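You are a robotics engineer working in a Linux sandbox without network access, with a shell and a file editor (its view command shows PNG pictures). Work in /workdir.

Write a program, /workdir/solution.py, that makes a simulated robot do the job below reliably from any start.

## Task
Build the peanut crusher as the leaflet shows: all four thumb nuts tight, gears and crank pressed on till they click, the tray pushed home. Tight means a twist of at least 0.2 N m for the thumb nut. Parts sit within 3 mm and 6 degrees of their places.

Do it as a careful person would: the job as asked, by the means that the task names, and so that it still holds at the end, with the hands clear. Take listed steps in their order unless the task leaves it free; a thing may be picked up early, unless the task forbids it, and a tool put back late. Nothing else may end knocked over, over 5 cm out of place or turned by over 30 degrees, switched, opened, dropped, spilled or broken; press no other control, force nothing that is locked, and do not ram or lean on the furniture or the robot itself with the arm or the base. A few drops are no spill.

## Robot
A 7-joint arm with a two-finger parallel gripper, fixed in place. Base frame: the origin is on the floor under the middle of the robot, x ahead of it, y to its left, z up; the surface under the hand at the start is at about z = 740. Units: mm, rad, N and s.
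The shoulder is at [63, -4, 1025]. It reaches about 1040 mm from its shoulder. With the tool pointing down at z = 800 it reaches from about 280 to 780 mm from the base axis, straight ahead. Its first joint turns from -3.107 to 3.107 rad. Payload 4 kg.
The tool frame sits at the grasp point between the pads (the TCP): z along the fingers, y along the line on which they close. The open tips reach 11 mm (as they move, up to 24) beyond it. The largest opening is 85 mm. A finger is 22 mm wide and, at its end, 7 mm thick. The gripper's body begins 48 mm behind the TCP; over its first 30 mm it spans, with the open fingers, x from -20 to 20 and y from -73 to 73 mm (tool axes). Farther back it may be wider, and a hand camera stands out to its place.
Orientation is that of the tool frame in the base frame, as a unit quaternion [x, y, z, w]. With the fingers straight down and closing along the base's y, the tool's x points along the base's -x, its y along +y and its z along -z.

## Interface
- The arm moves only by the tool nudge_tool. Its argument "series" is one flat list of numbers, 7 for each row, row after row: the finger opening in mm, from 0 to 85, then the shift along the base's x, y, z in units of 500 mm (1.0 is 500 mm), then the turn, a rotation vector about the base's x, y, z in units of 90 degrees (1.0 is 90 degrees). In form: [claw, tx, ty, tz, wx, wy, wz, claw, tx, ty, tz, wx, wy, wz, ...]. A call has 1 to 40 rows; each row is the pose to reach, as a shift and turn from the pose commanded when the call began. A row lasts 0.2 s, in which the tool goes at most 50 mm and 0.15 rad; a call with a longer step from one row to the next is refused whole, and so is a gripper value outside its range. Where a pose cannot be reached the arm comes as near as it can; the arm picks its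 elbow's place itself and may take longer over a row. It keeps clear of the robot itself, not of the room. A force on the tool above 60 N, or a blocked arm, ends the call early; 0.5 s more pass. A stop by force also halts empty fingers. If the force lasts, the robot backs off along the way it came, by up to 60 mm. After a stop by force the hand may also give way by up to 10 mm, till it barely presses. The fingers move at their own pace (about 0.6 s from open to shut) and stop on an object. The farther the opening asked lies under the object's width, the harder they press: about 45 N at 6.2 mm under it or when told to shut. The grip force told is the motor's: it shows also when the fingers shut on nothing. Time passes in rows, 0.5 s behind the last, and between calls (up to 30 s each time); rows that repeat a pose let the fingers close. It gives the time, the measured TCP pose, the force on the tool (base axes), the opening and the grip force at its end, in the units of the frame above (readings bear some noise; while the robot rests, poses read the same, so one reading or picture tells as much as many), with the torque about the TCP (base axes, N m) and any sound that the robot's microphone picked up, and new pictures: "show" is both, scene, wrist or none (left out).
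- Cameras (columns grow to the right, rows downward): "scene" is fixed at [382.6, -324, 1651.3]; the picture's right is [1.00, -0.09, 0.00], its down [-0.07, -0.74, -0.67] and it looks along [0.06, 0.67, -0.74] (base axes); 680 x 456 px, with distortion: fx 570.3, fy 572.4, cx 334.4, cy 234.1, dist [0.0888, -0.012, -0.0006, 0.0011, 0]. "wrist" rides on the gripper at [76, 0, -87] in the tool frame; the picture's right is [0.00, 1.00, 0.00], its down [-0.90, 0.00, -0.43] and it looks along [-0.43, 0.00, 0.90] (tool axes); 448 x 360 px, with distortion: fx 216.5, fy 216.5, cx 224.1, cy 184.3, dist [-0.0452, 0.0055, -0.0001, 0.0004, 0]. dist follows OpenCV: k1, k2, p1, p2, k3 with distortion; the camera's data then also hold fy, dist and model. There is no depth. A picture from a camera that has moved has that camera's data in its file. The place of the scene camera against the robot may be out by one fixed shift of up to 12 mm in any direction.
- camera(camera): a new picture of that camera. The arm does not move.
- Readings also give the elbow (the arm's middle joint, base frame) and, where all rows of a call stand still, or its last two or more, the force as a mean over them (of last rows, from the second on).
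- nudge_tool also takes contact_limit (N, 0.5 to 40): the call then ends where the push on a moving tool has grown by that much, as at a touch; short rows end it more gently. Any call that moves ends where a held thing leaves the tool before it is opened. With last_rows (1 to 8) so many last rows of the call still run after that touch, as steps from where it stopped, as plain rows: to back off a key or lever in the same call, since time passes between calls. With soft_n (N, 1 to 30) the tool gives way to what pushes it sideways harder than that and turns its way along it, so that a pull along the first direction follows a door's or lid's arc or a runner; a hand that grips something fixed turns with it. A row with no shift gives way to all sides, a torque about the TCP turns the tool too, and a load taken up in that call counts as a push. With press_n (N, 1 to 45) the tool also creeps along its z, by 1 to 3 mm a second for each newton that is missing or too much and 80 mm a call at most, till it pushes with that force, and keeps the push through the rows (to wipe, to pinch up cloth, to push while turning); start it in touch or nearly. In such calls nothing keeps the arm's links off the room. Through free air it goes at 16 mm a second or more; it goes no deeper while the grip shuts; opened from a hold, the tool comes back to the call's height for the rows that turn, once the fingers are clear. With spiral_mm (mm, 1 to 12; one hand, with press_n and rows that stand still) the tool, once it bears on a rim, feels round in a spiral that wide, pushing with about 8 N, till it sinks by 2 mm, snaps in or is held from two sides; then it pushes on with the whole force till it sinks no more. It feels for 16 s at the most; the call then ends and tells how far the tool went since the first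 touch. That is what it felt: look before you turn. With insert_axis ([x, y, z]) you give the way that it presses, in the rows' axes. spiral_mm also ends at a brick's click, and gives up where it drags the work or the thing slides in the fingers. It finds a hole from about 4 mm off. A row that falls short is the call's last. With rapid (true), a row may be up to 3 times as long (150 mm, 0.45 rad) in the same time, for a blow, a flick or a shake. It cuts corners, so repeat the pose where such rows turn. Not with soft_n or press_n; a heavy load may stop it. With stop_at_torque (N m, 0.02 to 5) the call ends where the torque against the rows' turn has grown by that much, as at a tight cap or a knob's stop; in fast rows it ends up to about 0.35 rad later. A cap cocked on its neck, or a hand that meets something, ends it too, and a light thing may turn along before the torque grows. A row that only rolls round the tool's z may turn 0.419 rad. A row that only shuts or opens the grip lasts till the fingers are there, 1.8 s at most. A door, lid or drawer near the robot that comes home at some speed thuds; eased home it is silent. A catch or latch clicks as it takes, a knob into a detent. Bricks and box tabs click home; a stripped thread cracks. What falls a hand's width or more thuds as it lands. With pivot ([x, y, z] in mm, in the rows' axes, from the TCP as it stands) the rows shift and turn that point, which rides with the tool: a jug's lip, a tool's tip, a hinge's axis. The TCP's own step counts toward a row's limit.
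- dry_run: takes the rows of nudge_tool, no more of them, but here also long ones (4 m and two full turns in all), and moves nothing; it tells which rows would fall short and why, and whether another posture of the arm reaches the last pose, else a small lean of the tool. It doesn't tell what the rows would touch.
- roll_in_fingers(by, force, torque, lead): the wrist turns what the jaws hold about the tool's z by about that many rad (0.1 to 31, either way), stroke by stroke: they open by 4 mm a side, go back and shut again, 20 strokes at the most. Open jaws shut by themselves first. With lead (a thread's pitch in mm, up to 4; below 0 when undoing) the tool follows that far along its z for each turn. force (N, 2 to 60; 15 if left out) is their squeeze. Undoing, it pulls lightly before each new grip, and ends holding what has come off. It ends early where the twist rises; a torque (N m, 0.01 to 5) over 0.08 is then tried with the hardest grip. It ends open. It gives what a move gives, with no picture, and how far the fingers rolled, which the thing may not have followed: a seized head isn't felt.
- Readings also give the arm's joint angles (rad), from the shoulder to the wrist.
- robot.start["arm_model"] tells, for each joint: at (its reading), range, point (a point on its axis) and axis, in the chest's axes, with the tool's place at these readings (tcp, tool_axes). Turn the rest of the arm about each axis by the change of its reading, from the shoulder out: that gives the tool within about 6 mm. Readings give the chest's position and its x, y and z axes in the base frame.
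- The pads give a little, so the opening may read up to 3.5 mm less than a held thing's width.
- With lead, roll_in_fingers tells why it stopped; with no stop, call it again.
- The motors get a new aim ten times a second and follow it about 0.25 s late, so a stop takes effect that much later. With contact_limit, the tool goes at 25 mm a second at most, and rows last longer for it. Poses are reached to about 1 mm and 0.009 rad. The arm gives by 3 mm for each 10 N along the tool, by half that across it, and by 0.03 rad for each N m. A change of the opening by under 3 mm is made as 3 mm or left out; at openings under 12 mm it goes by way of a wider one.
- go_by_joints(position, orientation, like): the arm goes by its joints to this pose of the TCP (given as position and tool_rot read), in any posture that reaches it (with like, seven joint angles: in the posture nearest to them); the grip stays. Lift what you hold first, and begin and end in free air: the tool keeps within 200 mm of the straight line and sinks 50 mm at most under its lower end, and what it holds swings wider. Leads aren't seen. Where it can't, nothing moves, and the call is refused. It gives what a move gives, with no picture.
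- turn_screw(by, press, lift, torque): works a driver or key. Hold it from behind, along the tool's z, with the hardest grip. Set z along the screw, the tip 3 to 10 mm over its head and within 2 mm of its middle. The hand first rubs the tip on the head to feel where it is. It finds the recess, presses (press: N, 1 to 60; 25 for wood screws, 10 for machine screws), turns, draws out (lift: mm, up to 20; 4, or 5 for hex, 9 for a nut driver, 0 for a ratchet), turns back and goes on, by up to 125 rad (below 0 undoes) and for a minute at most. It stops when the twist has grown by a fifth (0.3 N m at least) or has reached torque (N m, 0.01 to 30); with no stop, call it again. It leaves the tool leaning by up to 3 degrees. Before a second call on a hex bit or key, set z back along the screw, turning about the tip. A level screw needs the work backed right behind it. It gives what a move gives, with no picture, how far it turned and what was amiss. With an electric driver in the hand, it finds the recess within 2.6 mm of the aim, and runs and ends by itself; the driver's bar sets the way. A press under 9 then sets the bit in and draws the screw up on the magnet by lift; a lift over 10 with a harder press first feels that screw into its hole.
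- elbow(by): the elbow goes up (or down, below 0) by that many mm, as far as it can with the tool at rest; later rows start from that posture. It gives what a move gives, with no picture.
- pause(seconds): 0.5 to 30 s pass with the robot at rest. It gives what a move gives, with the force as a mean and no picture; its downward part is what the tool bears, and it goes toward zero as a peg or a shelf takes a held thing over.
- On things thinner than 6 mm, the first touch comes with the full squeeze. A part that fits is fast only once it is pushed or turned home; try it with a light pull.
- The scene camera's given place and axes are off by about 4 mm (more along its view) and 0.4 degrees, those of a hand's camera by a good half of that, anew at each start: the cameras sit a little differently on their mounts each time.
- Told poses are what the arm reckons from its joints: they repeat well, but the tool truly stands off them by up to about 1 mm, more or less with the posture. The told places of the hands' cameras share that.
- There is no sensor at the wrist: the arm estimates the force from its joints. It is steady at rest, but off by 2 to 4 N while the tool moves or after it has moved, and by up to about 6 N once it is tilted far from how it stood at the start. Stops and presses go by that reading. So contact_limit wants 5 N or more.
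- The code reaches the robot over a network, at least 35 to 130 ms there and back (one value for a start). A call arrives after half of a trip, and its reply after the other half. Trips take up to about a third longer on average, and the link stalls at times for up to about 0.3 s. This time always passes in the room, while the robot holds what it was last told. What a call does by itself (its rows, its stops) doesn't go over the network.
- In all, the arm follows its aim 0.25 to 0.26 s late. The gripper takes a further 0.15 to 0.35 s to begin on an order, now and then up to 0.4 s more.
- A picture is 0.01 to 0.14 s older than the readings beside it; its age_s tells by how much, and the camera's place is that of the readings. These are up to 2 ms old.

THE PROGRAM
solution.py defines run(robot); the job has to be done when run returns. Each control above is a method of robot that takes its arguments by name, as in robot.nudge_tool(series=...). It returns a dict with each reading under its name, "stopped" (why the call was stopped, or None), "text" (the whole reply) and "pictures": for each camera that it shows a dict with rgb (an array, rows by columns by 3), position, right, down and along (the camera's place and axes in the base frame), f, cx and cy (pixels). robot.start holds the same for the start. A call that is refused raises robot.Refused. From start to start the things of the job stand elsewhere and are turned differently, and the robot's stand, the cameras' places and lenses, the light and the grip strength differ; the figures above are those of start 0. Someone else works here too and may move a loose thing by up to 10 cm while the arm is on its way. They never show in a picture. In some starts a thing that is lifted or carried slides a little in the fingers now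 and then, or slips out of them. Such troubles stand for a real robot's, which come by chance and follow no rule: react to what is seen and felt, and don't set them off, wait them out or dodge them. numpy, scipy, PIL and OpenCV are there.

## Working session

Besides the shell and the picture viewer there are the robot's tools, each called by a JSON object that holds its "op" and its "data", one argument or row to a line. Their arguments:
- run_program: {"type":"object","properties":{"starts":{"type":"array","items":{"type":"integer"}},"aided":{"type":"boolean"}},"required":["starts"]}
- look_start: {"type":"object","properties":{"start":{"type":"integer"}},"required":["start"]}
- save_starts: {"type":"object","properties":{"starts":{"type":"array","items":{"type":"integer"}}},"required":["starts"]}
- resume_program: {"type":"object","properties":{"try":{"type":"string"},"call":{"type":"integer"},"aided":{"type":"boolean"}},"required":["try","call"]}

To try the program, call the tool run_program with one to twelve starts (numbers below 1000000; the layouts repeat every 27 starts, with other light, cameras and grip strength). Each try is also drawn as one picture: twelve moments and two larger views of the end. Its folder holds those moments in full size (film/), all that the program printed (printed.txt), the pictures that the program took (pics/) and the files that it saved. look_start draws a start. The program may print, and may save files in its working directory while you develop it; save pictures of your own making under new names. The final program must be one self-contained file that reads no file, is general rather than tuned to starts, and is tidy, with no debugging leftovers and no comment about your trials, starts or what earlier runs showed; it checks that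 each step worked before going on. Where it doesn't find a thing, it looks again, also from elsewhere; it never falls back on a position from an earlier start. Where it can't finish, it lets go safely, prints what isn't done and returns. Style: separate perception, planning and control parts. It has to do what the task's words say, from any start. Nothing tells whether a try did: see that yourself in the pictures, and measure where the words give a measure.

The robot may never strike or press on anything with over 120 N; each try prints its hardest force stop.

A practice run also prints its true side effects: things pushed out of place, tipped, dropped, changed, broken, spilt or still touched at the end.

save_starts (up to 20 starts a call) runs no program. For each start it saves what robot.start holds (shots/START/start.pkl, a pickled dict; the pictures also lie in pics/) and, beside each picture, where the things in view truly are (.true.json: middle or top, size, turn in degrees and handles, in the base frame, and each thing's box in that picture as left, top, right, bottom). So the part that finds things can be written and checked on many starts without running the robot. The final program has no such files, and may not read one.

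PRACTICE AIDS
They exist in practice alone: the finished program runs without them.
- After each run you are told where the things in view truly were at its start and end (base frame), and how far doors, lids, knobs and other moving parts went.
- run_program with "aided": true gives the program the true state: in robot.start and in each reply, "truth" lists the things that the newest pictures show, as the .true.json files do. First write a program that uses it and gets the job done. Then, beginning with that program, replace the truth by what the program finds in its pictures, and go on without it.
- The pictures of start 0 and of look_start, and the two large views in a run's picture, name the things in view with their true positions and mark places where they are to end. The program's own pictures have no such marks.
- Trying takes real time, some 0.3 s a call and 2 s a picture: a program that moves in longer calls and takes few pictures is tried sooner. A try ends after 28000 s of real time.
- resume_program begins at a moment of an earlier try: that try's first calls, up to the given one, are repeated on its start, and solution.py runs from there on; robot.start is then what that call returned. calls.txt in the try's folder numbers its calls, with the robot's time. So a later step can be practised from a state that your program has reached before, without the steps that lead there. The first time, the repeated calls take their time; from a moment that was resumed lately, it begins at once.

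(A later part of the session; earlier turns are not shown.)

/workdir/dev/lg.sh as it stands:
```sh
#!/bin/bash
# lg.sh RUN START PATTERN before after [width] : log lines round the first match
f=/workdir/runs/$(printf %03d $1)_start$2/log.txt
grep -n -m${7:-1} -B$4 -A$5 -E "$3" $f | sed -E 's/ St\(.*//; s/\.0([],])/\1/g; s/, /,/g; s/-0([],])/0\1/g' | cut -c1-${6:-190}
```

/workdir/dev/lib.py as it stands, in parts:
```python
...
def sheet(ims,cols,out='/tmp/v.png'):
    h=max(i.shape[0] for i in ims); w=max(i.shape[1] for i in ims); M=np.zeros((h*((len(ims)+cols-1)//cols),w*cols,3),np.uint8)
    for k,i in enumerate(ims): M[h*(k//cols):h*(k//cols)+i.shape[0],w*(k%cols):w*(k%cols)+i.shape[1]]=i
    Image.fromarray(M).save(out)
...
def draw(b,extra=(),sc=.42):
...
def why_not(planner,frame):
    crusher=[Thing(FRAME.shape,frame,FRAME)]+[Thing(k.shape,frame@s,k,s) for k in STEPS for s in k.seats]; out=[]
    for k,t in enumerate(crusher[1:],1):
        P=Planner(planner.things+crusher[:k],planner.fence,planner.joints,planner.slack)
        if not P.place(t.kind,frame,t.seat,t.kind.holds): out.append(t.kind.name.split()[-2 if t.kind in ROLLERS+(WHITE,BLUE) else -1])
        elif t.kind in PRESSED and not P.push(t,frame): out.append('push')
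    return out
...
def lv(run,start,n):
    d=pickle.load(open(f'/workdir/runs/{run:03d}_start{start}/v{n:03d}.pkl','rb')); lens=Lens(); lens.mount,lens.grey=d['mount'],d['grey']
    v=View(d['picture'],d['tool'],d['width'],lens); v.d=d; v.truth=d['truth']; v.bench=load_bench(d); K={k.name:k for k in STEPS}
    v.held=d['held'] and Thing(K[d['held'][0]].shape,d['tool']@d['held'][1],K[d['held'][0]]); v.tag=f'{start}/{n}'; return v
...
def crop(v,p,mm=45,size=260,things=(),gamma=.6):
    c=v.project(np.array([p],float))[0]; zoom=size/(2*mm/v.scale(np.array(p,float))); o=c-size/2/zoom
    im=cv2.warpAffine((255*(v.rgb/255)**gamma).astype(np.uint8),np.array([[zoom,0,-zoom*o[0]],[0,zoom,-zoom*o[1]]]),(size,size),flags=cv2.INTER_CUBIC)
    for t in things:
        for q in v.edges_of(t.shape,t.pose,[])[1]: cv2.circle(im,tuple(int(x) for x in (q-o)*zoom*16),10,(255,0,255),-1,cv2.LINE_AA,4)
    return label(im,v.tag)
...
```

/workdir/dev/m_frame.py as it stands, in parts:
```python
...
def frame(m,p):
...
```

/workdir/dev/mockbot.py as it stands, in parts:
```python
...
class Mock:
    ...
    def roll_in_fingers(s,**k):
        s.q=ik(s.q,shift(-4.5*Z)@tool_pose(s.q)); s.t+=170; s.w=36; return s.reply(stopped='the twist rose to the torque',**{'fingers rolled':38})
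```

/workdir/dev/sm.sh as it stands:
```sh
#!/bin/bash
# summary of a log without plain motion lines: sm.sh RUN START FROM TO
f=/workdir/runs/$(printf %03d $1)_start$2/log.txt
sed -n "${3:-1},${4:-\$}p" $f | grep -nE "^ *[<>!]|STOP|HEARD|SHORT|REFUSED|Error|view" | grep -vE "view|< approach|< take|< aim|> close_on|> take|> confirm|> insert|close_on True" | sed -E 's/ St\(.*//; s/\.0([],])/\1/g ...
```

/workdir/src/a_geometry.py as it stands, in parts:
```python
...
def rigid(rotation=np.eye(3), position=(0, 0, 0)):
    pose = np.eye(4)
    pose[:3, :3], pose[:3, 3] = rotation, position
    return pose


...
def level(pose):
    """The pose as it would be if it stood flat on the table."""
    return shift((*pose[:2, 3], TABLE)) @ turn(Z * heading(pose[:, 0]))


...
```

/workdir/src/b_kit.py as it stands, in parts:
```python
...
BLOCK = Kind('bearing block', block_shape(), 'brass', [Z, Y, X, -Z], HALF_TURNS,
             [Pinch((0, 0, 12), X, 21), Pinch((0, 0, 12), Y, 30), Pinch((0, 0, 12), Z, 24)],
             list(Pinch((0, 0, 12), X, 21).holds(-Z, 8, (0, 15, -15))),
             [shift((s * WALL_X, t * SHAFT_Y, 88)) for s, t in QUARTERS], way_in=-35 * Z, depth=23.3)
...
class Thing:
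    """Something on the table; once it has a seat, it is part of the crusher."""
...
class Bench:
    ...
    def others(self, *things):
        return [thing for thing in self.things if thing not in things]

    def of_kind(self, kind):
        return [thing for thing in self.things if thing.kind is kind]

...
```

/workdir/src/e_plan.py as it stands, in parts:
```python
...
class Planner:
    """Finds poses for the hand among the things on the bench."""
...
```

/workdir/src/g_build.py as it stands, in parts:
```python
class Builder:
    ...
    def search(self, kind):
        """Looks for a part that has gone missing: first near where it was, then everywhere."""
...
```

View /tmp/v.png

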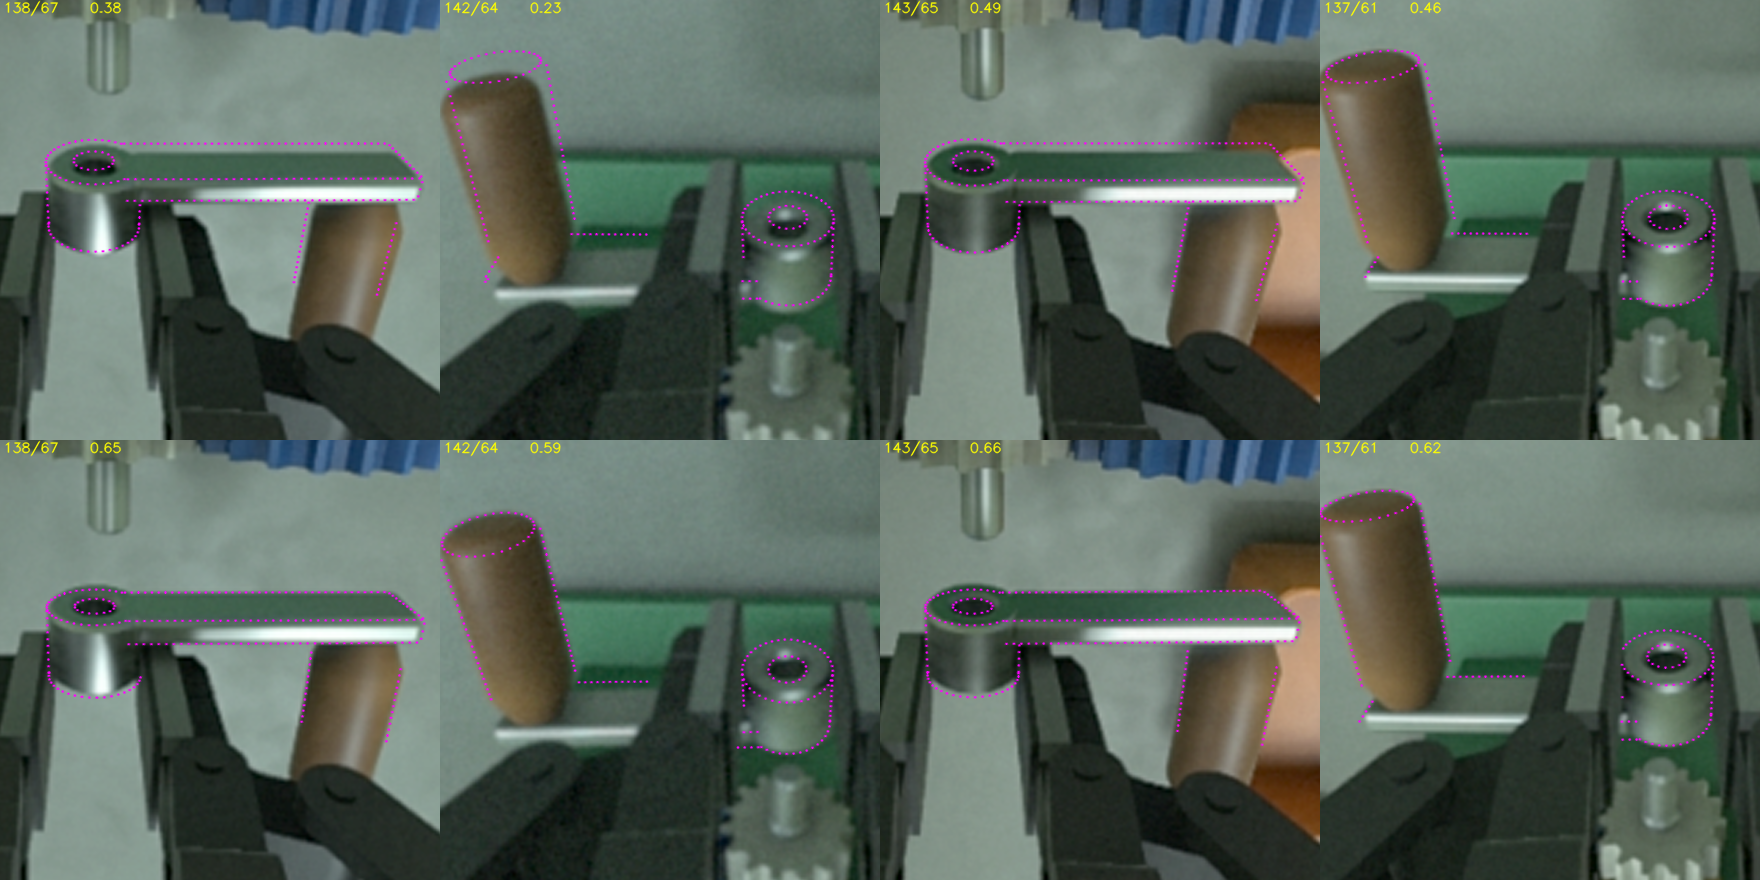

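```bash
cd /workdir/dev && ./lg.sh 30 141 "did not take" 26 30 210; echo; echo ==== 146; ./sm.sh 30 146 1 330 150 | grep -E "drag|track_frame|plan_arr|arrange" | head -60
```

```text
447-   #246 t489 JOINTS err[0.1,0.4,0.3] dq0.03  p[642.4,228.2,922.6] F[0.6,-1.6,2.4] w42.3 q[0.4,0.9,0,0.9,0,1.4,2.1]
448-   #247 t491 JOINTS err[-0.1,0.2,0] dq0.03  p[476.5,411.4,838.4] F[-0.2,-1.4,1.9] w42.3 q[0.8,0.8,0,1.3,0,1,2.1]
449-   view 49
450-   < sight [476.3,410.9,740.2,1.4,0,0] (0.2s) q 0.73 moved [-0.3,-0.3,-0.1] TRUE [476,411,747] yaw -62.0 err [0.3,-0.1,0.7]
451-  < approach Move(thumb nut@[476.3,410.9,740.2,1.4,0,0]
452-  > close_on thumb nut@[476.3,410.9,740.2,1.4,0,0]
453-   #249 t492 3r o42 d[-0.2,-0.4,-40.1] err[0.2,-0.1,0.4]  p[476.6,410.8,798.7] F[0.5,0.2,2.4] w42.3 q[0.8,0.9,0,1.3,0,1,2.1]
454-   #250 t494 5r o42 d[-0.1,0,-30.1] err[-0.1,-0.4,-0.5] {'contact_limit': 10} p[476.2,410.5,767.8] F[0.4,-0.3,2.6] w42.3 q[0.8,0.9,0,1.3,0,0.9,2.1]
455-   #251 t496 4r o17 d[0,0,0] err[-0.1,-0.4,-0.2]  p[476.2,410.4,768] F[0.5,-0.2,2.8] w24.8 q[0.8,0.9,0,1.3,0,0.9,2.1]
456-  < close_on True (0.0s) 
457-  #252 t498 4r o17 d[0.1,0.2,30.2] err[0.1,0.4,0.3]  p[476.4,411.3,798.6] F[0.2,-0.7,1.7] w24.8 q[0.8,0.9,0,1.3,0,1,2.1]
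458- < take Move(thumb nut@[476.3,410.9,740.2,1.4,0,0]
459- > insert
460-  #253 t502 17r o17 d[155.8,-394.8,125.1] err[-0.2,-0.3,0.2]  p[631.9,15.8,923.6] F[1.2,0,0.7] w24.8 q[0.1,0.7,0.1,1.2,-0.1,1.2,2.3]
461-  #254 t503 2r o17 d[0,0.1,-12.4] err[0.2,-0.4,0]  p[632.3,15.7,911.1] F[0.2,0.5,2.8] w24.8 q[0.1,0.7,0.1,1.2,-0.1,1.2,2.3]
462-   view 50
463-   < track_grip [-0.2,0.3,27.8,90,-0.3,-178.9] (0.1s) q 0.79 slid [-0.14,0.29,-0.02] [0.3,1.1,0]
464-   < track_frame [643.9,85.6,740.6,-142.6,0,0] (0.8s) q 0.61 TRUE [643,85,805] yaw -143.0 err [0.9,0.6,1.1]
465-  < aim
466-  #256 t505 2r o17 d[0,1,-7.7] err[0.1,0.6,0.3]  p[632.3,17.7,903.7] F[0.3,-0.6,1.5] w24.8 q[0.1,0.7,0.1,1.3,-0.1,1.1,2.3]
467-  #257 t506 5r o17 d[0,-0.1,-14.1] err[0.3,-1.7,9] {'contact_limit': 6} p[632.5,15.4,898.4] F[2.7,-1,-0.1] w24.8 q[0.1,0.7,0.1,1.3,-0.1,1.1,2.3] STOP stopped in row 3: the force on the tool changed by as mu
468-  > tighten
469-   #258 t533 roll_in_fingers5.411 {'by': 31,'lead': 1.1,'torque': 0.3} p[630.6,17.7,898.1] F[1.1,0.2,1.5] w0.0 q[0.3,0.8,0.4,1.3,-0.3,1.2,0.1] HEARD thud STOP the grip shut on nothing
470-   #259 t535 roll_in_fingers0.0 {'by': 31,'lead': 1.1,'torque': 0.3} p[630.6,17.7,898.1] F[1,0.2,1.2] w0.0 q[0.3,0.8,0.4,1.3,-0.3,1.2,0.1] STOP the jaws are shut,and hold nothing
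471-   #260 t537 4r o42 d[0,0,0] err[0,0,0]  p[630.6,17.7,898.1] F[1,0.4,1.5] w42.3 q[0.3,0.8,0.4,1.3,-0.3,1.2,0.1]
472-   #261 t538 5r o42 d[-1.1,0.9,70] err[0.3,0,0.1]  p[629.8,18.6,968.2] F[0.3,-0.6,0.7] w42.3 q[0.3,0.7,0.4,1.2,-0.3,1.3,0.1]
473:  ! tighten Setback the thumb nut did not take on its stud
474- ! insert Setback the thumb nut did not take on its stud
475-! fit Setback the thumb nut did not take on its stud
476-> search thumb nut
477- #262 t539 2r o42 d[0.2,0,0.1] err[0,0.1,-0.4]  p[629.8,18.7,967.8] F[0.3,-0.8,0.4] w42.3 q[0.3,0.7,0.4,1.2,-0.3,1.3,0.1]
478- #263 t541 4r o85 d[0,0,0] err[0,0.1,-0.2]  p[629.8,18.7,967.9] F[0.3,-0.8,0.6] w85.2 q[0.3,0.7,0.4,1.2,-0.3,1.3,0.1]
479- #264 t546 JOINTS err[-0.2,0.8,0.4] dq0.08  p[630.9,84.2,951.3] F[0.4,-2.3,1.2] w85.2 q[0.1,0.7,0,1.1,0,1.3,1.4]
480- view 51
481- #266 t555 JOINTS err[-0.2,-0.6,-0.5] dq0.09  p[629.8,-49.7,950.4] F[0.3,0.3,2.2] w85.2 q[-0.1,0.7,0,1.2,0,1.3,-1.5]
482- view 52
483- < find_parts [thumb nut@[698.2,-32,740.2,0.8,0,0],thumb nut@[724.6,202.9,752.3,149.4,-90,178.1],thumb nut@[234.6,-69.1,740,0,0,0]] (10.5s) 
484- < locate_fallen [0.74,[698.2,-32.1,740.2,0.9,0,0]] (0.7s) 
485-> fit thumb nut [50.5,48,124,0,0,0]
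486- > take thumb nut@[698.2,-32.1,740.2,0.9,0,0]
487-   #268 t569 4r o42 d[0,0,0] err[-0.2,-0.4,-0.2]  p[629.8,-49.6,950.6] F[0.5,0.4,2.2] w42.8 q[-0.1,0.7,0,1.2,0,1.3,-1.5]
488-   #269 t570 JOINTS err[0.7,-0.2,0.2] dq0.19  p[693.8,-34.1,925.5] F[-0.2,-1.4,1.9] w42.8 q[0,0.9,0,0.9,0,1.4,-1.5]
489-   #270 t571 JOINTS err[0.5,0.5,0.2] dq0.19  p[698.7,-31.6,914.5] F[0.5,-0.6,2.3] w42.8 q[0,0.9,0,0.9,0,1.4,-1.5]
490-   #271 t572 4r o42 d[-0.1,-0.1,-76] err[-0.3,0.1,-0.3]  p[697.9,-32,838] F[0.4,-0.5,2.2] w42.8 q[0,1,0,1,0,1.2,-1.5]
491-   view 53
492-   < sight [697.8,-31.9,740.3,0.6,0,0] (0.2s) q 0.71 moved [-0.4,0.2,0.1] TRUE [698,-32,747] yaw -87.0 err [-0.2,0.1,0.8]
493-  < approach Move(thumb nut@[697.8,-31.9,740.3,0.6,0,0]
494-  > close_on thumb nut@[697.8,-31.9,740.3,0.6,0,0]
495-   #273 t574 3r o42 d[-0.3,0.1,-39.8] err[0.3,-0.3,0]  p[698.1,-32.2,798.4] F[0.7,0.1,1.4] w42.8 q[0,1,0,1,0,1.1,-1.5]
496-   #274 t576 5r o42 d[-0.1,0.1,-30] err[0,-0.4,0.1] {'contact_limit': 10} p[697.8,-32.3,768.5] F[0.4,-0.4,3.3] w42.8 q[0,1.1,0,1,0,1.1,-1.5]
497-   #275 t578 4r o17 d[0,0,0] err[0,-0.3,0]  p[697.8,-32.3,768.4] F[0.2,-0.8,3.3] w24.0 q[0,1.1,0,1,0,1.1,-1.5]
498-  < close_on True (0.0s) 
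499-  #276 t579 3r o17 d[0,0.1,30] err[-0.6,-0.3,0.2]  p[697.2,-32.2,798.6] F[0.3,-0.2,0.6] w24.0 q[0,1,0,1,0,1.1,-1.5]
500- < take Move(thumb nut@[697.8,-31.9,740.3,0.6,0,0]
501- > insert
502-  #277 t580 4r o17 d[-0.5,-0.2,66.9] err[0.6,0,0.3]  p[697.8,-32.2,865.6] F[1,-0.4,1.6] w24.0 q[0,0.9,0,0.9,0,1.3,-1.5]
503-  #278 t582 5r o17 d[-64.4,49,60.9] err[-1,0.5,0.2]  p[631.9,17.3,926.5] F[0.5,0.2,1.2] w24.0 q[0,0.7,0,1.2,0,1.2,-1.5]

==== 146
38:> arrange
39: < plan_arrangement Move(frame@[463.5,-96.9,740,-176.9,0,0]
40: > drag Move(frame@[463.5,-96.9,740,-176.9,0,0]
47: < track_frame [463,-97.3,740.1,-176.9,-0.1,0] q 0.74  yaw -177.0 err [-0.9,-0.2,0.6]
67: < track_frame [500.1,-106.6,740.2,-154.6,0,0] q 0.77  yaw -155.0 err [-0.8,-0.6,0.7]
68: < plan_arrangement Move(frame@[500.1,-106.6,740.2,-154.6,0,0]
69: > drag Move(frame@[500.1,-106.6,740.2,-154.6,0,0]
73: < track_frame [500.4,-106.4,740,-154.7,-0.1,0] q 0.78  yaw -155.0 err [-0.6,-0.4,0.5]
93: < track_frame [502.9,-107.3,740.2,-154.9,-0.1,0] q 0.77  yaw -155.0 err [-1,-0.2,0.7]
94: < plan_arrangement Move(frame@[502.9,-107.3,740.2,-154.9,-0.1,0]
95: > drag Move(frame@[502.9,-107.3,740.2,-154.9,-0.1,0]
99: < track_frame [502.8,-107.3,740.1,-155,0,0] q 0.75  yaw -155.0 err [-1.1,-0.3,0.6]
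119: < track_frame [505.1,-107.2,740,-154.7,0,0] q 0.78  yaw -155.0 err [-0.9,-0.2,0.5]
120: < plan_arrangement Move(frame@[505.1,-107.2,740,-154.7,0,0]
121: > drag Move(frame@[505.1,-107.2,740,-154.7,0,0]
125: < track_frame [505.2,-107.2,740.2,-154.6,0,0] q 0.73  yaw -155.0 err [-0.8,-0.2,0.7]
145: < track_frame [505,-107.3,740.3,-154.6,0,0] q 0.78  yaw -155.0 err [-1,-0.3,0.8]
146: < plan_arrangement Move(frame@[505,-107.3,740.3,-154.6,0,0]
147: > drag Move(frame@[505,-107.3,740.3,-154.6,0,0]
151: < track_frame [505.2,-107.3,740.3,-154.6,0,0.1] q 0.77  yaw -155.0 err [-0.8,-0.3,0.8]
171: < track_frame [504.7,-107.2,740.1,-154.5,0,0] q 0.78  yaw -155.0 err [-1.2,-0.1,0.6]
172: < plan_arrangement Move(frame@[504.7,-107.2,740.1,-154.5,0,0]
173: > drag Move(frame@[504.7,-107.2,740.1,-154.5,0,0]
177: < track_frame [504.9,-107.2,740.3,-154.5,0,0] q 0.76  yaw -155.0 err [-1.1,-0.1,0.8]
197: < track_frame [505,-107.2,740.2,-154.7,0,0] q 0.78  yaw -155.0 err [-0.9,-0.2,0.7]
198: < plan_arrangement Move(frame@[505,-107.2,740.2,-154.7,0,0]
199: > drag Move(frame@[505,-107.2,740.2,-154.7,0,0]
203: < track_frame [505,-107.1,740.2,-154.6,0,0] q 0.77  yaw -155.0 err [-0.9,-0.1,0.7]
223: < track_frame [505.1,-107.1,740.2,-154.4,0,0] q 0.77  yaw -155.0 err [-0.8,0,0.7]
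224: < plan_arrangement Move(frame@[505.1,-107.1,740.2,-154.4,0,0]
225: > drag Move(frame@[505.1,-107.1,740.2,-154.4,0,0]
229: < track_frame [505.1,-107.2,740.3,-154.3,-0.1,0] q 0.75  yaw -155.0 err [-0.8,-0.2,0.8]
249: < track_frame [505,-107,740.2,-154.2,-0.1,0] q 0.76  yaw -154.0 err [-0.9,0,0.7]
250: < plan_arrangement Move(frame@[505,-107,740.2,-154.2,-0.1,0]
251: > drag Move(frame@[505,-107,740.2,-154.2,-0.1,0]
255: < track_frame [505.1,-106.9,740,-154.2,0,0] q 0.76  yaw -154.0 err [-0.9,0.1,0.5]
275: < track_frame [504.6,-106.4,740.2,-153.9,0,0] q 0.77  yaw -154.0 err [-0.4,0.6,0.7]
276: < plan_arrangement Move(frame@[504.6,-106.4,740.2,-153.9,0,0]
277: > drag Move(frame@[504.6,-106.4,740.2,-153.9,0,0]
281: < track_frame [504.6,-106.4,740.2,-153.9,-0.1,-0.1] q 0.78  yaw -154.0 err [-0.3,0.6,0.7]
301: < track_frame [505,-106.9,740.1,-154.2,0,0] q 0.77  yaw -154.0 err [-1,0.2,0.6]
302: < plan_arrangement Move(frame@[505,-106.9,740.1,-154.2,0,0]
303: > drag Move(frame@[505,-106.9,740.1,-154.2,0,0]
307: < track_frame [504.9,-107,740.2,-154.2,0,0] q 0.78  yaw -154.0 err [-1.1,0,0.7]
327: < track_frame [504.2,-106.4,740.2,-153.8,-0.1,0] q 0.77  yaw -154.0 err [-0.7,0.6,0.7]
328: < plan_arrangement Move(frame@[504.2,-106.4,740.2,-153.8,-0.1,0]
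329: > drag Move(frame@[504.2,-106.4,740.2,-153.8,-0.1,0]
```

```bash
cd /workdir/dev && sed -n '120,146p' ../runs/030_start146/log.txt | sed -E 's/\.0([],])/\1/g; s/, /,/g' | cut -c1-330; python3 - <<'EOF'
import re,glob,numpy as np
for f in sorted(glob.glob('/workdir/runs/0[23][08]_start*/log.txt')):
    L=open(f).read().split('\n'); out=[]
    for i,l in enumerate(L):
        if '> tighten' in l:
            e=eval(re.search(r'err(\[[^]]*\])',L[i-1]).group(1)); r=0; k=i+1
            while 'roll_in' in L[k]: r+=float(re.search(r'roll_in_fingers([-\d.]+)',L[k]).group(1)); k+=1
            out.append(f'{np.hypot(*e[:2]):.1f}/{e[2]:.1f}/{r:.0f}')
    print(f[14:26],out)
EOF
```

```text
 < plan_arrangement Move(frame@[505.1,-107.2,740,-154.7,-0,0] St([550.8,-85.6,834.4,-64.7,-0,180] q[-0.2,0.6,0,1.6,0,0.9,-1] o32 c0.0 b[]) St([552.4,-85.2,834.5,-63.5,0,180] q[-0.2,0.6,0,1.6,0,0.9,-0.9] o32 c0.0 b[])) (24.2s) 
 > drag Move(frame@[505.1,-107.2,740,-154.7,-0,0] St([550.8,-85.6,834.4,-64.7,-0,180] q[-0.2,0.6,0,1.6,0,0.9,-1] o32 c0.0 b[]) St([552.4,-85.2,834.5,-63.5,0,180] q[-0.2,0.6,0,1.6,0,0.9,-0.9] o32 c0.0 b[])) [507.2,-107.7,740,-153.5,0,0]
  #85 t220 4r o32 d[0,0,0] err[-0.1,0,0.1]  p[552.8,-86.4,905.7] F[-0.7,0.5,0.3] w31.5 q[-0.2,0.6,-0,1.5,0,1,-1]
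  #86 t221 2r o32 d[-2.1,0.8,-1.2] err[0.6,0.3,0.3]  p[551.4,-85.3,904.7] F[-1.4,0.7,1.5] w31.5 q[-0.2,0.6,-0,1.5,0,1,-1]
  view 16
  < track_frame [505.2,-107.2,740.2,-154.6,-0,-0] (0.2s) q 0.73 TRUE [506,-107,805] yaw -155.0 err [-0.8,-0.2,0.7]
  > close_on frame@[505.2,-107.2,740.2,-154.6,-0,-0] St([550.8,-85.5,834.5,-64.6,0,180] q[-0.2,0.6,0,1.6,0,0.9,-1] o32 c0.0 b[])
   #88 t223 3r o32 d[-0.2,-0,-40] err[0.3,-0.3,-0.1]  p[551.1,-85.8,864.4] F[1.6,0.4,3.2] w31.5 q[-0.2,0.6,-0,1.6,0,0.9,-1]
   #89 t225 5r o32 d[-0.1,0.1,-30] err[-0.3,0.1,0.3] {'contact_limit': 10} p[550.5,-85.4,834.8] F[0.1,0.9,2.2] w31.5 q[-0.2,0.7,-0,1.6,0,0.8,-1]
   #90 t226 4r o7 d[0,0,0] err[-0,0.2,0.5]  p[550.7,-85.3,835] F[0.7,1.1,2.2] w14.0 q[-0.2,0.7,-0,1.6,0,0.8,-1]
  < close_on True (0.0s) 
  #91 t227 2r o7 d[0.3,-0,5.8] err[-0.3,0.3,-5.5]  p[550.7,-85.2,835] F[2.8,0.7,-6.3] w14.0 q[-0.2,0.7,-0,1.6,0,0.9,-1]
  #92 t228 2r o7 d[0.2,0,0] err[-0.4,0.2,-5.5]  p[550.8,-85.2,835] F[0.2,2.1,-9] w14.0 q[-0.2,0.7,-0,1.6,0,0.9,-1]
  #93 t229 2r o7 d[0.2,0,0] err[-0.7,0.2,-5.5]  p[550.7,-85.2,835] F[-1.6,3.1,-9.4] w14.0 q[-0.2,0.7,-0,1.6,0,0.9,-1]
  #94 t230 2r o7 d[0.2,0,0] err[-0.9,0.2,-5.5]  p[550.7,-85.2,835] F[-1.4,2.8,-10.2] w14.0 q[-0.2,0.7,-0,1.6,0,0.8,-1]
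  #95 t231 2r o7 d[0.2,0,0] err[-1.1,0.1,-5.5]  p[550.7,-85.2,835] F[-2.2,3,-9.9] w14.0 q[-0.2,0.7,-0,1.6,0,0.8,-1]
  #96 t232 2r o7 d[0.2,0,0] err[-1.3,0.1,-5.5]  p[550.7,-85.2,835] F[-2.6,1.9,-9.7] w14.0 q[-0.2,0.7,-0,1.6,0,0.9,-1]
  #97 t233 2r o7 d[0.2,0,0] err[-1.5,0.1,-5.4]  p[550.7,-85.1,835.1] F[-2.6,2.3,-9.6] w14.0 q[-0.2,0.7,-0,1.6,0,0.8,-1]
  #98 t234 2r o7 d[0.2,0,0] err[-1.7,0.1,-5.4]  p[550.7,-85.1,835.1] F[-4,3.2,-9.6] w14.0 q[-0.2,0.7,-0,1.6,0,0.9,-1]
  #99 t235 2r o7 d[0,-0,0] err[-1.6,0.1,-5.4]  p[550.8,-85.1,835.1] F[-4.6,3.1,-8] w14.0 q[-0.2,0.7,-0,1.6,0,0.9,-1]
  #100 t236 2r o7 d[0,0,0] err[-1.6,0.1,-5.4]  p[550.8,-85.1,835.1] F[-4.5,3.1,-9.4] w14.0 q[-0.2,0.7,-0,1.6,0,0.9,-1]
  #101 t237 2r o7 d[0,0,-5] err[-1.7,0.1,-0.4]  p[550.7,-85.1,835.1] F[-7.4,3.6,2.2] w14.0 q[-0.2,0.7,-0,1.6,0,0.9,-1]
  #102 t240 4r o38 d[0,0,0] err[-1.7,-0,-0.5]  p[550.7,-85.2,835] F[-2.2,0.8,0.8] w37.5 q[-0.2,0.7,-0,1.6,0,0.8,-1]
  #103 t241 5r o38 d[0.2,-0.1,70] err[2,-0.4,-0.2]  p[552.9,-85.7,904.8] F[-0.7,0.7,0.6] w37.5 q[-0.2,0.6,-0,1.5,0,1,-1]
  view 17
  < track_frame [505,-107.3,740.3,-154.6,-0,-0] (0.2s) q 0.78 TRUE [506,-107,805] yaw -155.0 err [-1,-0.3,0.8]
 < plan_arrangement Move(frame@[505,-107.3,740.3,-154.6,-0,-0] St([550.7,-85.6,834.7,-64.6,0,180] q[-0.2,0.6,0,1.6,0,0.9,-1] o32 c0.0 b[]) St([552.4,-85.3,834.5,-63.6,0,180] q[-0.2,0.6,0,1.6,0,0.9,-0.9] o32 c0.0 b[])) (23.4s) 
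020_start114 []
028_start128 ['0.1/8.9/38', '0.6/9.0/39', '0.4/8.3/38', '0.9/8.8/38']
028_start129 ['0.4/8.7/38', '0.2/10.1/38', '0.4/10.2/38', '0.5/9.3/38']
028_start130 ['0.4/8.6/38', '0.4/8.9/38', '0.4/9.4/38', '0.4/8.4/38']
028_start131 []
028_start132 ['0.6/8.7/38', '0.7/8.4/38', '0.6/8.3/38', '0.6/8.4/38']
028_start133 ['0.4/8.1/38', '0.4/8.6/38', '0.2/9.4/38', '1.1/9.4/37']
030_start137 ['0.4/8.3/38', '0.2/8.2/37', '0.1/8.4/38', '0.3/8.3/38']
030_start138 ['0.5/9.0/38', '0.6/9.0/38', '0.9/9.0/37', '0.4/8.5/38']
030_start139 ['0.4/9.4/38', '0.3/9.6/38', '0.6/9.8/37', '0.1/9.2/38']
030_start140 ['0.6/9.2/38', '2.7/6.4/37', '0.6/8.0/38', '0.5/8.5/38']
030_start141 ['1.7/9.0/5', '0.5/8.3/38', '1.5/7.7/38', '0.6/8.1/37', '0.8/9.0/37']
030_start142 ['0.8/8.5/38', '0.3/7.3/37', '0.4/8.0/38', '0.6/8.0/38']
030_start143 ['0.1/9.0/38', '0.5/8.3/38', '0.3/8.6/38', '0.7/8.3/38']
030_start144 ['0.3/8.9/38', '0.7/8.6/38', '0.4/8.1/37', '0.2/8.8/38']
030_start145 ['0.3/9.2/38', '0.0/10.9/40', '0.5/8.8/38', '0.4/8.5/38']
030_start146 ['0.3/8.9/38', '0.6/8.9/37', '0.5/8.0/37', '0.4/8.7/38']
030_start147 ['0.5/9.0/38', '0.3/9.1/38', '0.4/9.0/38', '0.7/8.7/38']
030_start148 ['0.0/9.4/37', '0.4/8.2/38', '0.4/9.1/38', '0.5/8.9/38']
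```

```bash
cd /workdir/dev && python3 - <<'EOF'
exec(open('lib.py').read())
v=lv(30,146,17); b=v.bench; b0=lv(30,146,10).bench; b.fence,b.top=b0.fence,b0.top
fixed=[t for t in b.others(b.frame) if not t.loose]
for sl in (0.08,0.1,0.14,0.18):
    print(sl,why_not(Planner(fixed,b.fence,v.d['joints'],sl),level(b.frame.pose)),why_not(Planner([],None,v.d['joints'],sl),level(b.frame.pose)),why_not(Planner(fixed,None,v.d['joints'],sl),level(b.frame.pose)))
Image.fromarray(draw(b)).save('/tmp/v.png')
EOF
./sm.sh 30 146 330 520 150 | grep -E "drag|track_frame|plan_arr|arrange|fit " | head -20;  ./lg.sh 30 144 "slipped out" 12 2 200
```

```text
0.08 ['push'] [] []
0.1 ['push'] [] []
0.14 ['push'] [] []
0.18 ['push'] [] []
4: < track_frame [504.5,-106.5,740.1,-153.9,-0.1,0] q 0.79  yaw -154.0 err [-0.4,0.5,0.6]
24: < track_frame [504.7,-106.6,740.2,-154.1,0,0] q 0.77  yaw -154.0 err [-1.3,0.4,0.7]
25:! arrange Setback the frame is not in place
26:> arrange
27: < plan_arrangement Move(frame@[504.7,-106.6,740.2,-154.1,0,0]
28: > drag Move(frame@[504.7,-106.6,740.2,-154.1,0,0]
32: < track_frame [504.7,-106.8,740.3,-154.1,-0.1,0] q 0.78  yaw -154.0 err [-1.2,0.2,0.8]
52: < track_frame [505.3,-106.9,740,-154.3,-0.1,0] q 0.76  yaw -155.0 err [-0.7,0.1,0.5]
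53: < plan_arrangement Move(frame@[505.3,-106.9,740,-154.3,-0.1,0]
54: > drag Move(frame@[505.3,-106.9,740,-154.3,-0.1,0]
58: < track_frame [505.1,-106.7,740.2,-154.2,-0.1,-0.1] q 0.76  yaw -155.0 err [-0.8,0.2,0.7]
78: < track_frame [505,-106.6,740.2,-154.1,0,0] q 0.77  yaw -154.0 err [-1,0.4,0.7]
79: < plan_arrangement Move(frame@[505,-106.6,740.2,-154.1,0,0]
80: > drag Move(frame@[505,-106.6,740.2,-154.1,0,0]
84: < track_frame [504.8,-106.5,740.2,-154,-0.1,0] q 0.78  yaw -154.0 err [-1.2,0.5,0.7]
104: < track_frame [504.5,-106.2,740.4,-153.8,0,0] q 0.76  yaw -154.0 err [-0.5,-0.2,0.9]
105: < plan_arrangement Move(frame@[504.5,-106.2,740.4,-153.8,0,0]
106: > drag Move(frame@[504.5,-106.2,740.4,-153.8,0,0]
110: < track_frame [504.4,-106.3,740,-153.7,-0.1,-0.1] q 0.79  yaw -154.0 err [-0.5,-0.3,0.5]
130: < track_frame [505.1,-106.2,740,-154,0,0] q 0.76  yaw -154.0 err [-0.9,-0.2,0.5]
104-   view 15
105-   < sight [340.3,536.8,740.2,155.4,0,0] (0.5s) q 0.71 moved [0.2,0.3,0] TRUE [340,538,752] yaw -24.0 err [0.3,-1.2,0.2]
106-  < approach Move(bearing block@[340.3,536.8,740.2,155.4,0,0]
107-  > close_on bearing block@[340.3,536.8,740.2,155.4,0,0]
108-   #65 t142 3r o39 d[0.3,0.3,-39.9] err[0.5,-0.3,0.3]  p[340.8,536.5,798.7] F[0.3,-1.1,0.3] w39.6 q[1.1,0.9,0,1.2,0,1,0]
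109-   #66 t144 5r o39 d[-0.1,0,-30.1] err[0,0.1,-0.3] {'contact_limit': 10} p[340.3,536.9,768.1] F[1.5,-0.5,0.9] w39.6 q[1.1,1,0,1.2,0,1,0]
110-   #67 t147 4r o14 d[0,0,0] err[0.2,0.1,0.2]  p[340.5,536.9,768.6] F[0.9,-0.6,-0.1] w20.8 q[1.1,1,0,1.2,0,1,0]
111-  < close_on True (0.0s) 
112-  #68 t148 4r o14 d[0,0,30] err[0,0.3,0.4]  p[340.3,537.1,798.8] F[0.9,-0.3,-1.9] w20.8 q[1.1,0.9,0,1.2,0,1,0]
113- < take Move(bearing block@[340.3,536.8,740.2,155.4,0,0]
114- > insert
115-  #69 t150 17r o14 d[188.8,-383.6,120.8] err[-78.1,262.3,-78.8]  p[451,415.6,840.6] F[0.4,0.4,-0.3] w13.6 q[0.9,0.8,0.1,1.3,-0.1,1,-0.2] STOP stopped in row 6: the held thing left the tool; the co
116: ! insert Setback a part slipped out of the fingers
117-! fit Setback a part slipped out of the fingers
118-> search bearing block
```

View /tmp/v.png

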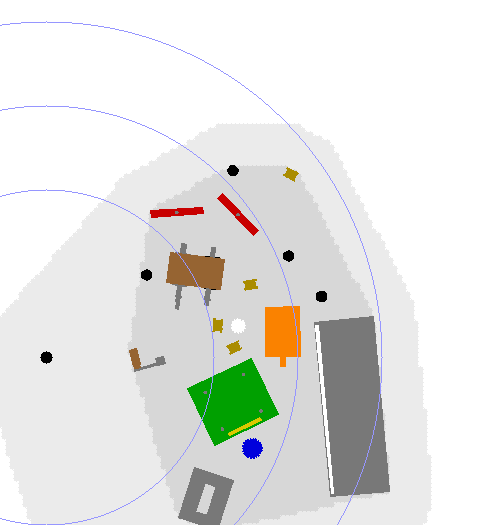

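```bash
cd /workdir/dev && ./sm.sh 30 144 118 330 175 | head -90
```

```text
1:> search bearing block
8: < find_parts [bearing block@[430.6,441.5,750.8,-3.5,-90,13.9]] 
16: < locate_fallen [0.61,[430.3,441.2,750.5,-60.6,-90,70.8]] 
17: < sight [463.6,444.1,765.9,-90.3,0,0] q 0.65 moved [0.5,0.5,0.3]  yaw 180.0 err [0.5,-2.4,0.9]
18:> fit bearing block [50.5,-18.7,88,0,0,0]
24: < sight [338.1,225.3,740.4,95.5,0,0] q 0.68 moved [0.9,0.1,0]  yaw -85.0 err [0.1,-0.7,0.4]
37: < track_grip [-0.1,0,28.2,90.1,0,-179.1] q 0.77 slid [-0.03,-0.03,-0.18] [0,0.9,0.1]
38: < track_frame [568.4,190.4,739.8,-115.8,-0.1,0] q 0.74  yaw -116.0 err [0.4,-0.5,0.3]
46: < track_frame [568.2,190.4,739.6,-115.9,-0.1,0] q 0.74  yaw -116.0 err [0.3,-0.5,0.1]
48:> fit bearing block [-50.5,18.7,88,0,0,0]
54: < sight [615.6,438.5,740.5,-3.7,0,0] q 0.74 moved [-0.6,1.3,0.1]  yaw 177.0 err [0.6,-1.5,0.5]
67: < track_grip [-0.3,-0.2,28.1,90.2,-0.1,179.4] q 0.82 slid [-0.27,-0.19,-0.42] [0.1,-0.6,0.2]
68: < track_frame [567.5,189.8,740.3,-116,0,0] q 0.75  yaw -116.0 err [-0.5,-1.2,0.8]
76: < track_frame [567.3,189.5,740.2,-116,0,0] q 0.76  yaw -116.0 err [-0.7,-1.5,0.7]
78:> fit bearing block [-50.5,-18.7,88,0,0,0]
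79: > set_aside bearing block@[430.3,441.2,750.5,-60.6,-90,70.8]
80: < plan_shift Move(bearing block@[430.3,441.2,750.5,-60.6,-90,70.8]
82: < plan_shift Move(bearing block@[430.3,441.2,750.5,-60.6,-90,70.8]
89: < sight [419.8,454.1,750.6,114.9,-90,-6.4] q 0.50 moved [5.1,3.7,0.1]  yaw 4.0 err [5.6,2.7,0.6]
90: < plan_shift Move(bearing block@[419.8,454.1,750.6,114.9,-90,-6.4]
99: < close_on False 
100: ! take Setback the bearing block was missed
101: ! set_aside Setback the bearing block was missed
102:! fit Setback the bearing block was missed
103:> search bearing block
111: < find_parts [bearing block@[429.3,443.5,751,-150.5,-90,168.3]] 
119: < locate_fallen [0.59,[428.5,444.1,750.6,106.9,-90,-88.3]] 
120: < sight [463.7,444.2,766.1,-90.3,0,0] q 0.65 moved [0.1,0.1,0.2]  yaw 180.0 err [0.6,-2.3,1.1]
121:> fit bearing block [-50.5,-18.7,88,0,0,0]
122: > set_aside bearing block@[428.5,444.1,750.6,106.9,-90,-88.3]
123: < plan_shift Move(bearing block@[428.5,444.1,750.6,106.9,-90,-88.3]
125: < plan_shift Move(bearing block@[428.5,444.1,750.6,106.9,-90,-88.3]
131: < sight [414.6,456.4,750.6,-160.9,-90,-85.2] q 0.47 moved [2.4,5.2,0]  yaw 5.0 err [2.5,3.4,0.6]
132: < plan_shift Move(bearing block@[414.6,456.4,750.6,-160.9,-90,-85.2]
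141: < close_on False 
142: ! take Setback the bearing block was missed
143: ! set_aside Setback the bearing block was missed
144:! fit Setback the bearing block was missed
145:> search bearing block
153: < find_parts [bearing block@[427.3,448.1,750.6,166.6,-90,-141.7]] 
161: < locate_fallen [0.55,[426.4,448.4,751.1,15.5,-90,8.7]] 
162: < sight [463.6,444.5,766,-90.3,0,0] q 0.65 moved [0,0.3,-0.1]  yaw 180.0 err [0.5,-2,1]
163:> fit bearing block [-50.5,-18.7,88,0,0,0]
164: > set_aside bearing block@[426.4,448.4,751.1,15.5,-90,8.7]
165: < plan_shift Move(bearing block@[426.4,448.4,751.1,15.5,-90,8.7]
167: < plan_shift Move(bearing block@[426.4,448.4,751.1,15.5,-90,8.7]
174: < sight [416.5,454.8,751.1,135.9,-90,-29.6] q 0.42 moved [4.4,-0.3,0]  yaw 37.0 err [3.9,-1.7,1.1]
175: < plan_shift Move(bearing block@[416.5,454.8,751.1,135.9,-90,-29.6]
184: < close_on False 
185: ! take Setback the bearing block was missed
186: ! set_aside Setback the bearing block was missed
187:! fit Setback the bearing block was missed
188:> search bearing block
195: < find_parts [bearing block@[426.5,444.4,750.9,-112.3,-90,127.7]] 
203: < locate_fallen [0.63,[426.2,444.7,750.7,-115.2,-90,130.5]] 
204: < sight [463.8,444.3,765.8,-90.5,0,0] q 0.64 moved [0.1,-0.3,-0.2]  yaw 180.0 err [0.7,-2.2,0.8]
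205:> fit bearing block [-50.5,-18.7,88,0,0,0]
206: > set_aside bearing block@[426.2,444.7,750.7,-115.2,-90,130.5]
207: < plan_shift Move(bearing block@[426.2,444.7,750.7,-115.2,-90,130.5]
209: < plan_shift Move(bearing block@[426.2,444.7,750.7,-115.2,-90,130.5]
```

```bash
cd /workdir/dev && sed -n '196,217p' ../runs/030_start144/log.txt | sed -E 's/\.0([],])/\1/g; s/, /,/g' | cut -c1-260; python3 - <<'EOF'
exec(open('lib.py').read())
import re
L=open('/workdir/runs/030_start144/log.txt').read().split('\n')
ims=[]
for i,l in enumerate(L[:420]):
    if '< sight' in l and 'view' in L[i-1] and ' -90.0, ' in l:
        n=int(L[i-1].split()[-1]); v=lv(30,144,n); P=eval(l[l.index('['):l.index(']')+1])
        pose=rigid(Rotation.from_euler('ZYX',P[3:],degrees=True).as_matrix(),P[:3]); t=Thing(BLOCK.shape,pose)
        old=min(v.bench.of_kind(BLOCK),key=lambda b:norm(b.centre-t.centre))
        print(n,[{k:x[k] for k in x if k not in('name','box')} for x in v.truth if x['name']==BLOCK.name and norm(t.centre-x['centre'])<30],old.centre,t.centre)
        ims.append([crop(v,t.centre,40,300,x) for x in ([],[old],[t])])
sheet([i[k] for k in range(3) for i in ims[:5]],len(ims[:5]))
EOF
```

```text
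 > set_aside bearing block@[430.3,441.2,750.5,-60.6,-90,70.8]
  < plan_shift Move(bearing block@[430.3,441.2,750.5,-60.6,-90,70.8] St([407.3,437.1,768.1,-169.8,30,180] q[1.1,0.8,0,1.8,1.1,0.5,1.2] o48 c2.4 b[]) St([668.9,19,763.4,70.2,-60,-180] q[-0.6,1.2,-0.3,1.4,-1,1,2.4] o48 c6.4 b[])) (0.4s) 
  > take bearing block@[430.3,441.2,750.5,-60.6,-90,70.8]
    < plan_shift Move(bearing block@[430.3,441.2,750.5,-60.6,-90,70.8] St([407.3,437.1,768.1,-169.8,30,180] q[1.1,0.8,0,1.8,1.1,0.5,1.2] o48 c2.4 b[]) St([668.9,19,763.4,70.2,-60,-180] q[-0.6,1.2,-0.3,1.4,-1,1,2.4] o48 c6.4 b[])) (0.4s) 
    #115 t261 4r o48 d[0,0,0] err[-0.2,-0.1,0.3]  p[606,227.3,923.1] F[1,-0.6,-0.2] w48.4 q[0.3,0.8,-0.2,1.1,0.2,1.3,-1]
    #116 t262 2r o48 d[-0.2,-0.1,11.3] err[-0.3,-0.1,0.8]  p[605.7,227.2,935] F[0.5,0.1,-0.9] w48.4 q[0.3,0.8,-0.2,1.1,0.2,1.3,-0.9]
    #117 t264 JOINTS err[-0.5,0.5,0.3] dq0.10  p[575.2,276.8,931.9] F[1.3,-0.5,-0.6] w48.4 q[0.5,0.7,-0.3,1.2,0.4,1.2,-0.5]
    #118 t266 JOINTS err[-0.4,0.9,0.7] dq0.11  p[546.6,316.2,921.7] F[1.9,-0.1,-0.6] w48.4 q[0.6,0.7,-0.2,1.4,0.5,1.1,-0]
    #119 t271 JOINTS err[-0.3,0.1,-0.1] dq0.03  p[372.6,431,828.6] F[1.6,-0.9,-1.2] w48.4 q[1.2,0.7,-0,1.9,1,0.5,1.2]
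    view 26
    < sight [419.8,454.1,750.6,114.9,-90,-6.4] (1.5s) q 0.50 moved [5.1,3.7,0.1] TRUE [418,440,750] yaw 4.0 err [5.6,2.7,0.6]
    < plan_shift Move(bearing block@[419.8,454.1,750.6,114.9,-90,-6.4] St([410.4,438.3,767.7,-161.5,40,-180] q[1.2,0.8,0,2,1.8,0.5,0.6] o42 c5.0 b[]) St([391.6,392.1,768.9,168.5,-50,-180] q[0.4,1.2,-0.3,0.9,-0.3,1.6,2.4] o42 c1.6 b[])) (0.3s) 
   < approach Move(bearing block@[419.8,454.1,750.6,114.9,-90,-6.4] St([410.4,438.3,767.7,-161.5,40,-180] q[1.2,0.8,0,2,1.8,0.5,0.6] o42 c5.0 b[]) St([391.6,392.1,768.9,168.5,-50,-180] q[0.4,1.2,-0.3,0.9,-0.3,1.6,2.4] o42 c1.6 b[])) (2.2s) 
   > close_on bearing block@[419.8,454.1,750.6,114.9,-90,-6.4] St([410.4,438.3,767.7,-161.5,40,-180] q[1.2,0.8,0,2,1.8,0.5,0.6] o42 c5.0 b[])
    #121 t274 4r o42 d[0,0,0] err[-0.1,-0.1,-0.1]  p[372.7,430.8,828.6] F[1.8,-0.9,-1.3] w42.4 q[1.2,0.7,-0,1.9,1,0.5,1.2]
    #122 t276 5r o42 d[19.3,1.3,-38] err[-0.2,-0.1,0.2]  p[391.9,432.1,790.8] F[2.4,0.3,-1.1] w42.4 q[1.4,0.8,0.3,2,1.9,0.4,0.4]
    #123 t278 5r o42 d[18.3,6.1,-23] err[-0.3,0.1,-0.5] {'contact_limit': 10} p[410.1,438.4,767.2] F[1.5,0.1,-1] w42.4 q[1.3,0.9,0.2,2,2,0.4,0.3]
    #124 t280 4r o17 d[0,0,0] err[-0.1,-0,-0.1]  p[410.2,438.3,767.5] F[1.5,-0.2,-0.6] w30.0 q[1.3,0.9,0.2,2,2,0.4,0.3]
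    #125 t282 4r o42 d[0,0,0] err[-0.1,-0,-0.1]  p[410.2,438.3,767.5] F[1.6,-0.4,-0.8] w41.6 q[1.3,0.9,0.2,2,2,0.4,0.3]
    #126 t284 5r o42 d[-42.9,-14.2,53.5] err[0.1,0.1,0.4]  p[367.4,424.2,821.4] F[1.3,0.4,-1.6] w41.6 q[1.5,0.7,0.3,2.1,1.7,0.4,0.5]
   < close_on False (0.0s) 
  ! take Setback the bearing block was missed
26 [{'centre': [418.0, 440.0, 750.0], 'size': [21.0, 30.0, 24.0], 'yaw': 4.0, 'tilt': 90, 'foot_top_z': [740.0, 761.0]}] [418.51 439.08 750.52] [423.61 442.72 750.6 ]
31 [{'centre': [417.0, 442.0, 750.0], 'size': [21.0, 30.0, 24.0], 'yaw': 5.0, 'tilt': 90, 'foot_top_z': [740.0, 761.0]}] [417.08 440.26 750.6 ] [419.46 445.43 750.6 ]
36 [{'centre': [416.0, 445.0, 750.0], 'size': [21.0, 30.0, 24.0], 'yaw': 37.0, 'tilt': 90, 'foot_top_z': [740.0, 761.0]}] [415.46 443.52 751.09] [419.87 443.28 751.1 ]
41 [{'centre': [414.0, 443.0, 750.0], 'size': [21.0, 30.0, 24.0], 'yaw': 16.0, 'tilt': 90, 'foot_top_z': [740.0, 761.0]}] [414.67 441.55 750.65] [419.02 438.68 750.6 ]
46 [{'centre': [414.0, 439.0, 750.0], 'size': [21.0, 30.0, 24.0], 'yaw': 7.0, 'tilt': 90, 'foot_top_z': [740.0, 761.0]}] [414.06 437.8  750.9 ] [414.64 437.91 750.8 ]
49 [{'centre': [414.0, 439.0, 750.0], 'size': [21.0, 30.0, 24.0], 'yaw': 7.0, 'tilt': 90, 'foot_top_z': [740.0, 761.0]}] [414.6  437.93 750.79] [414.74 438.43 750.6 ]
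```

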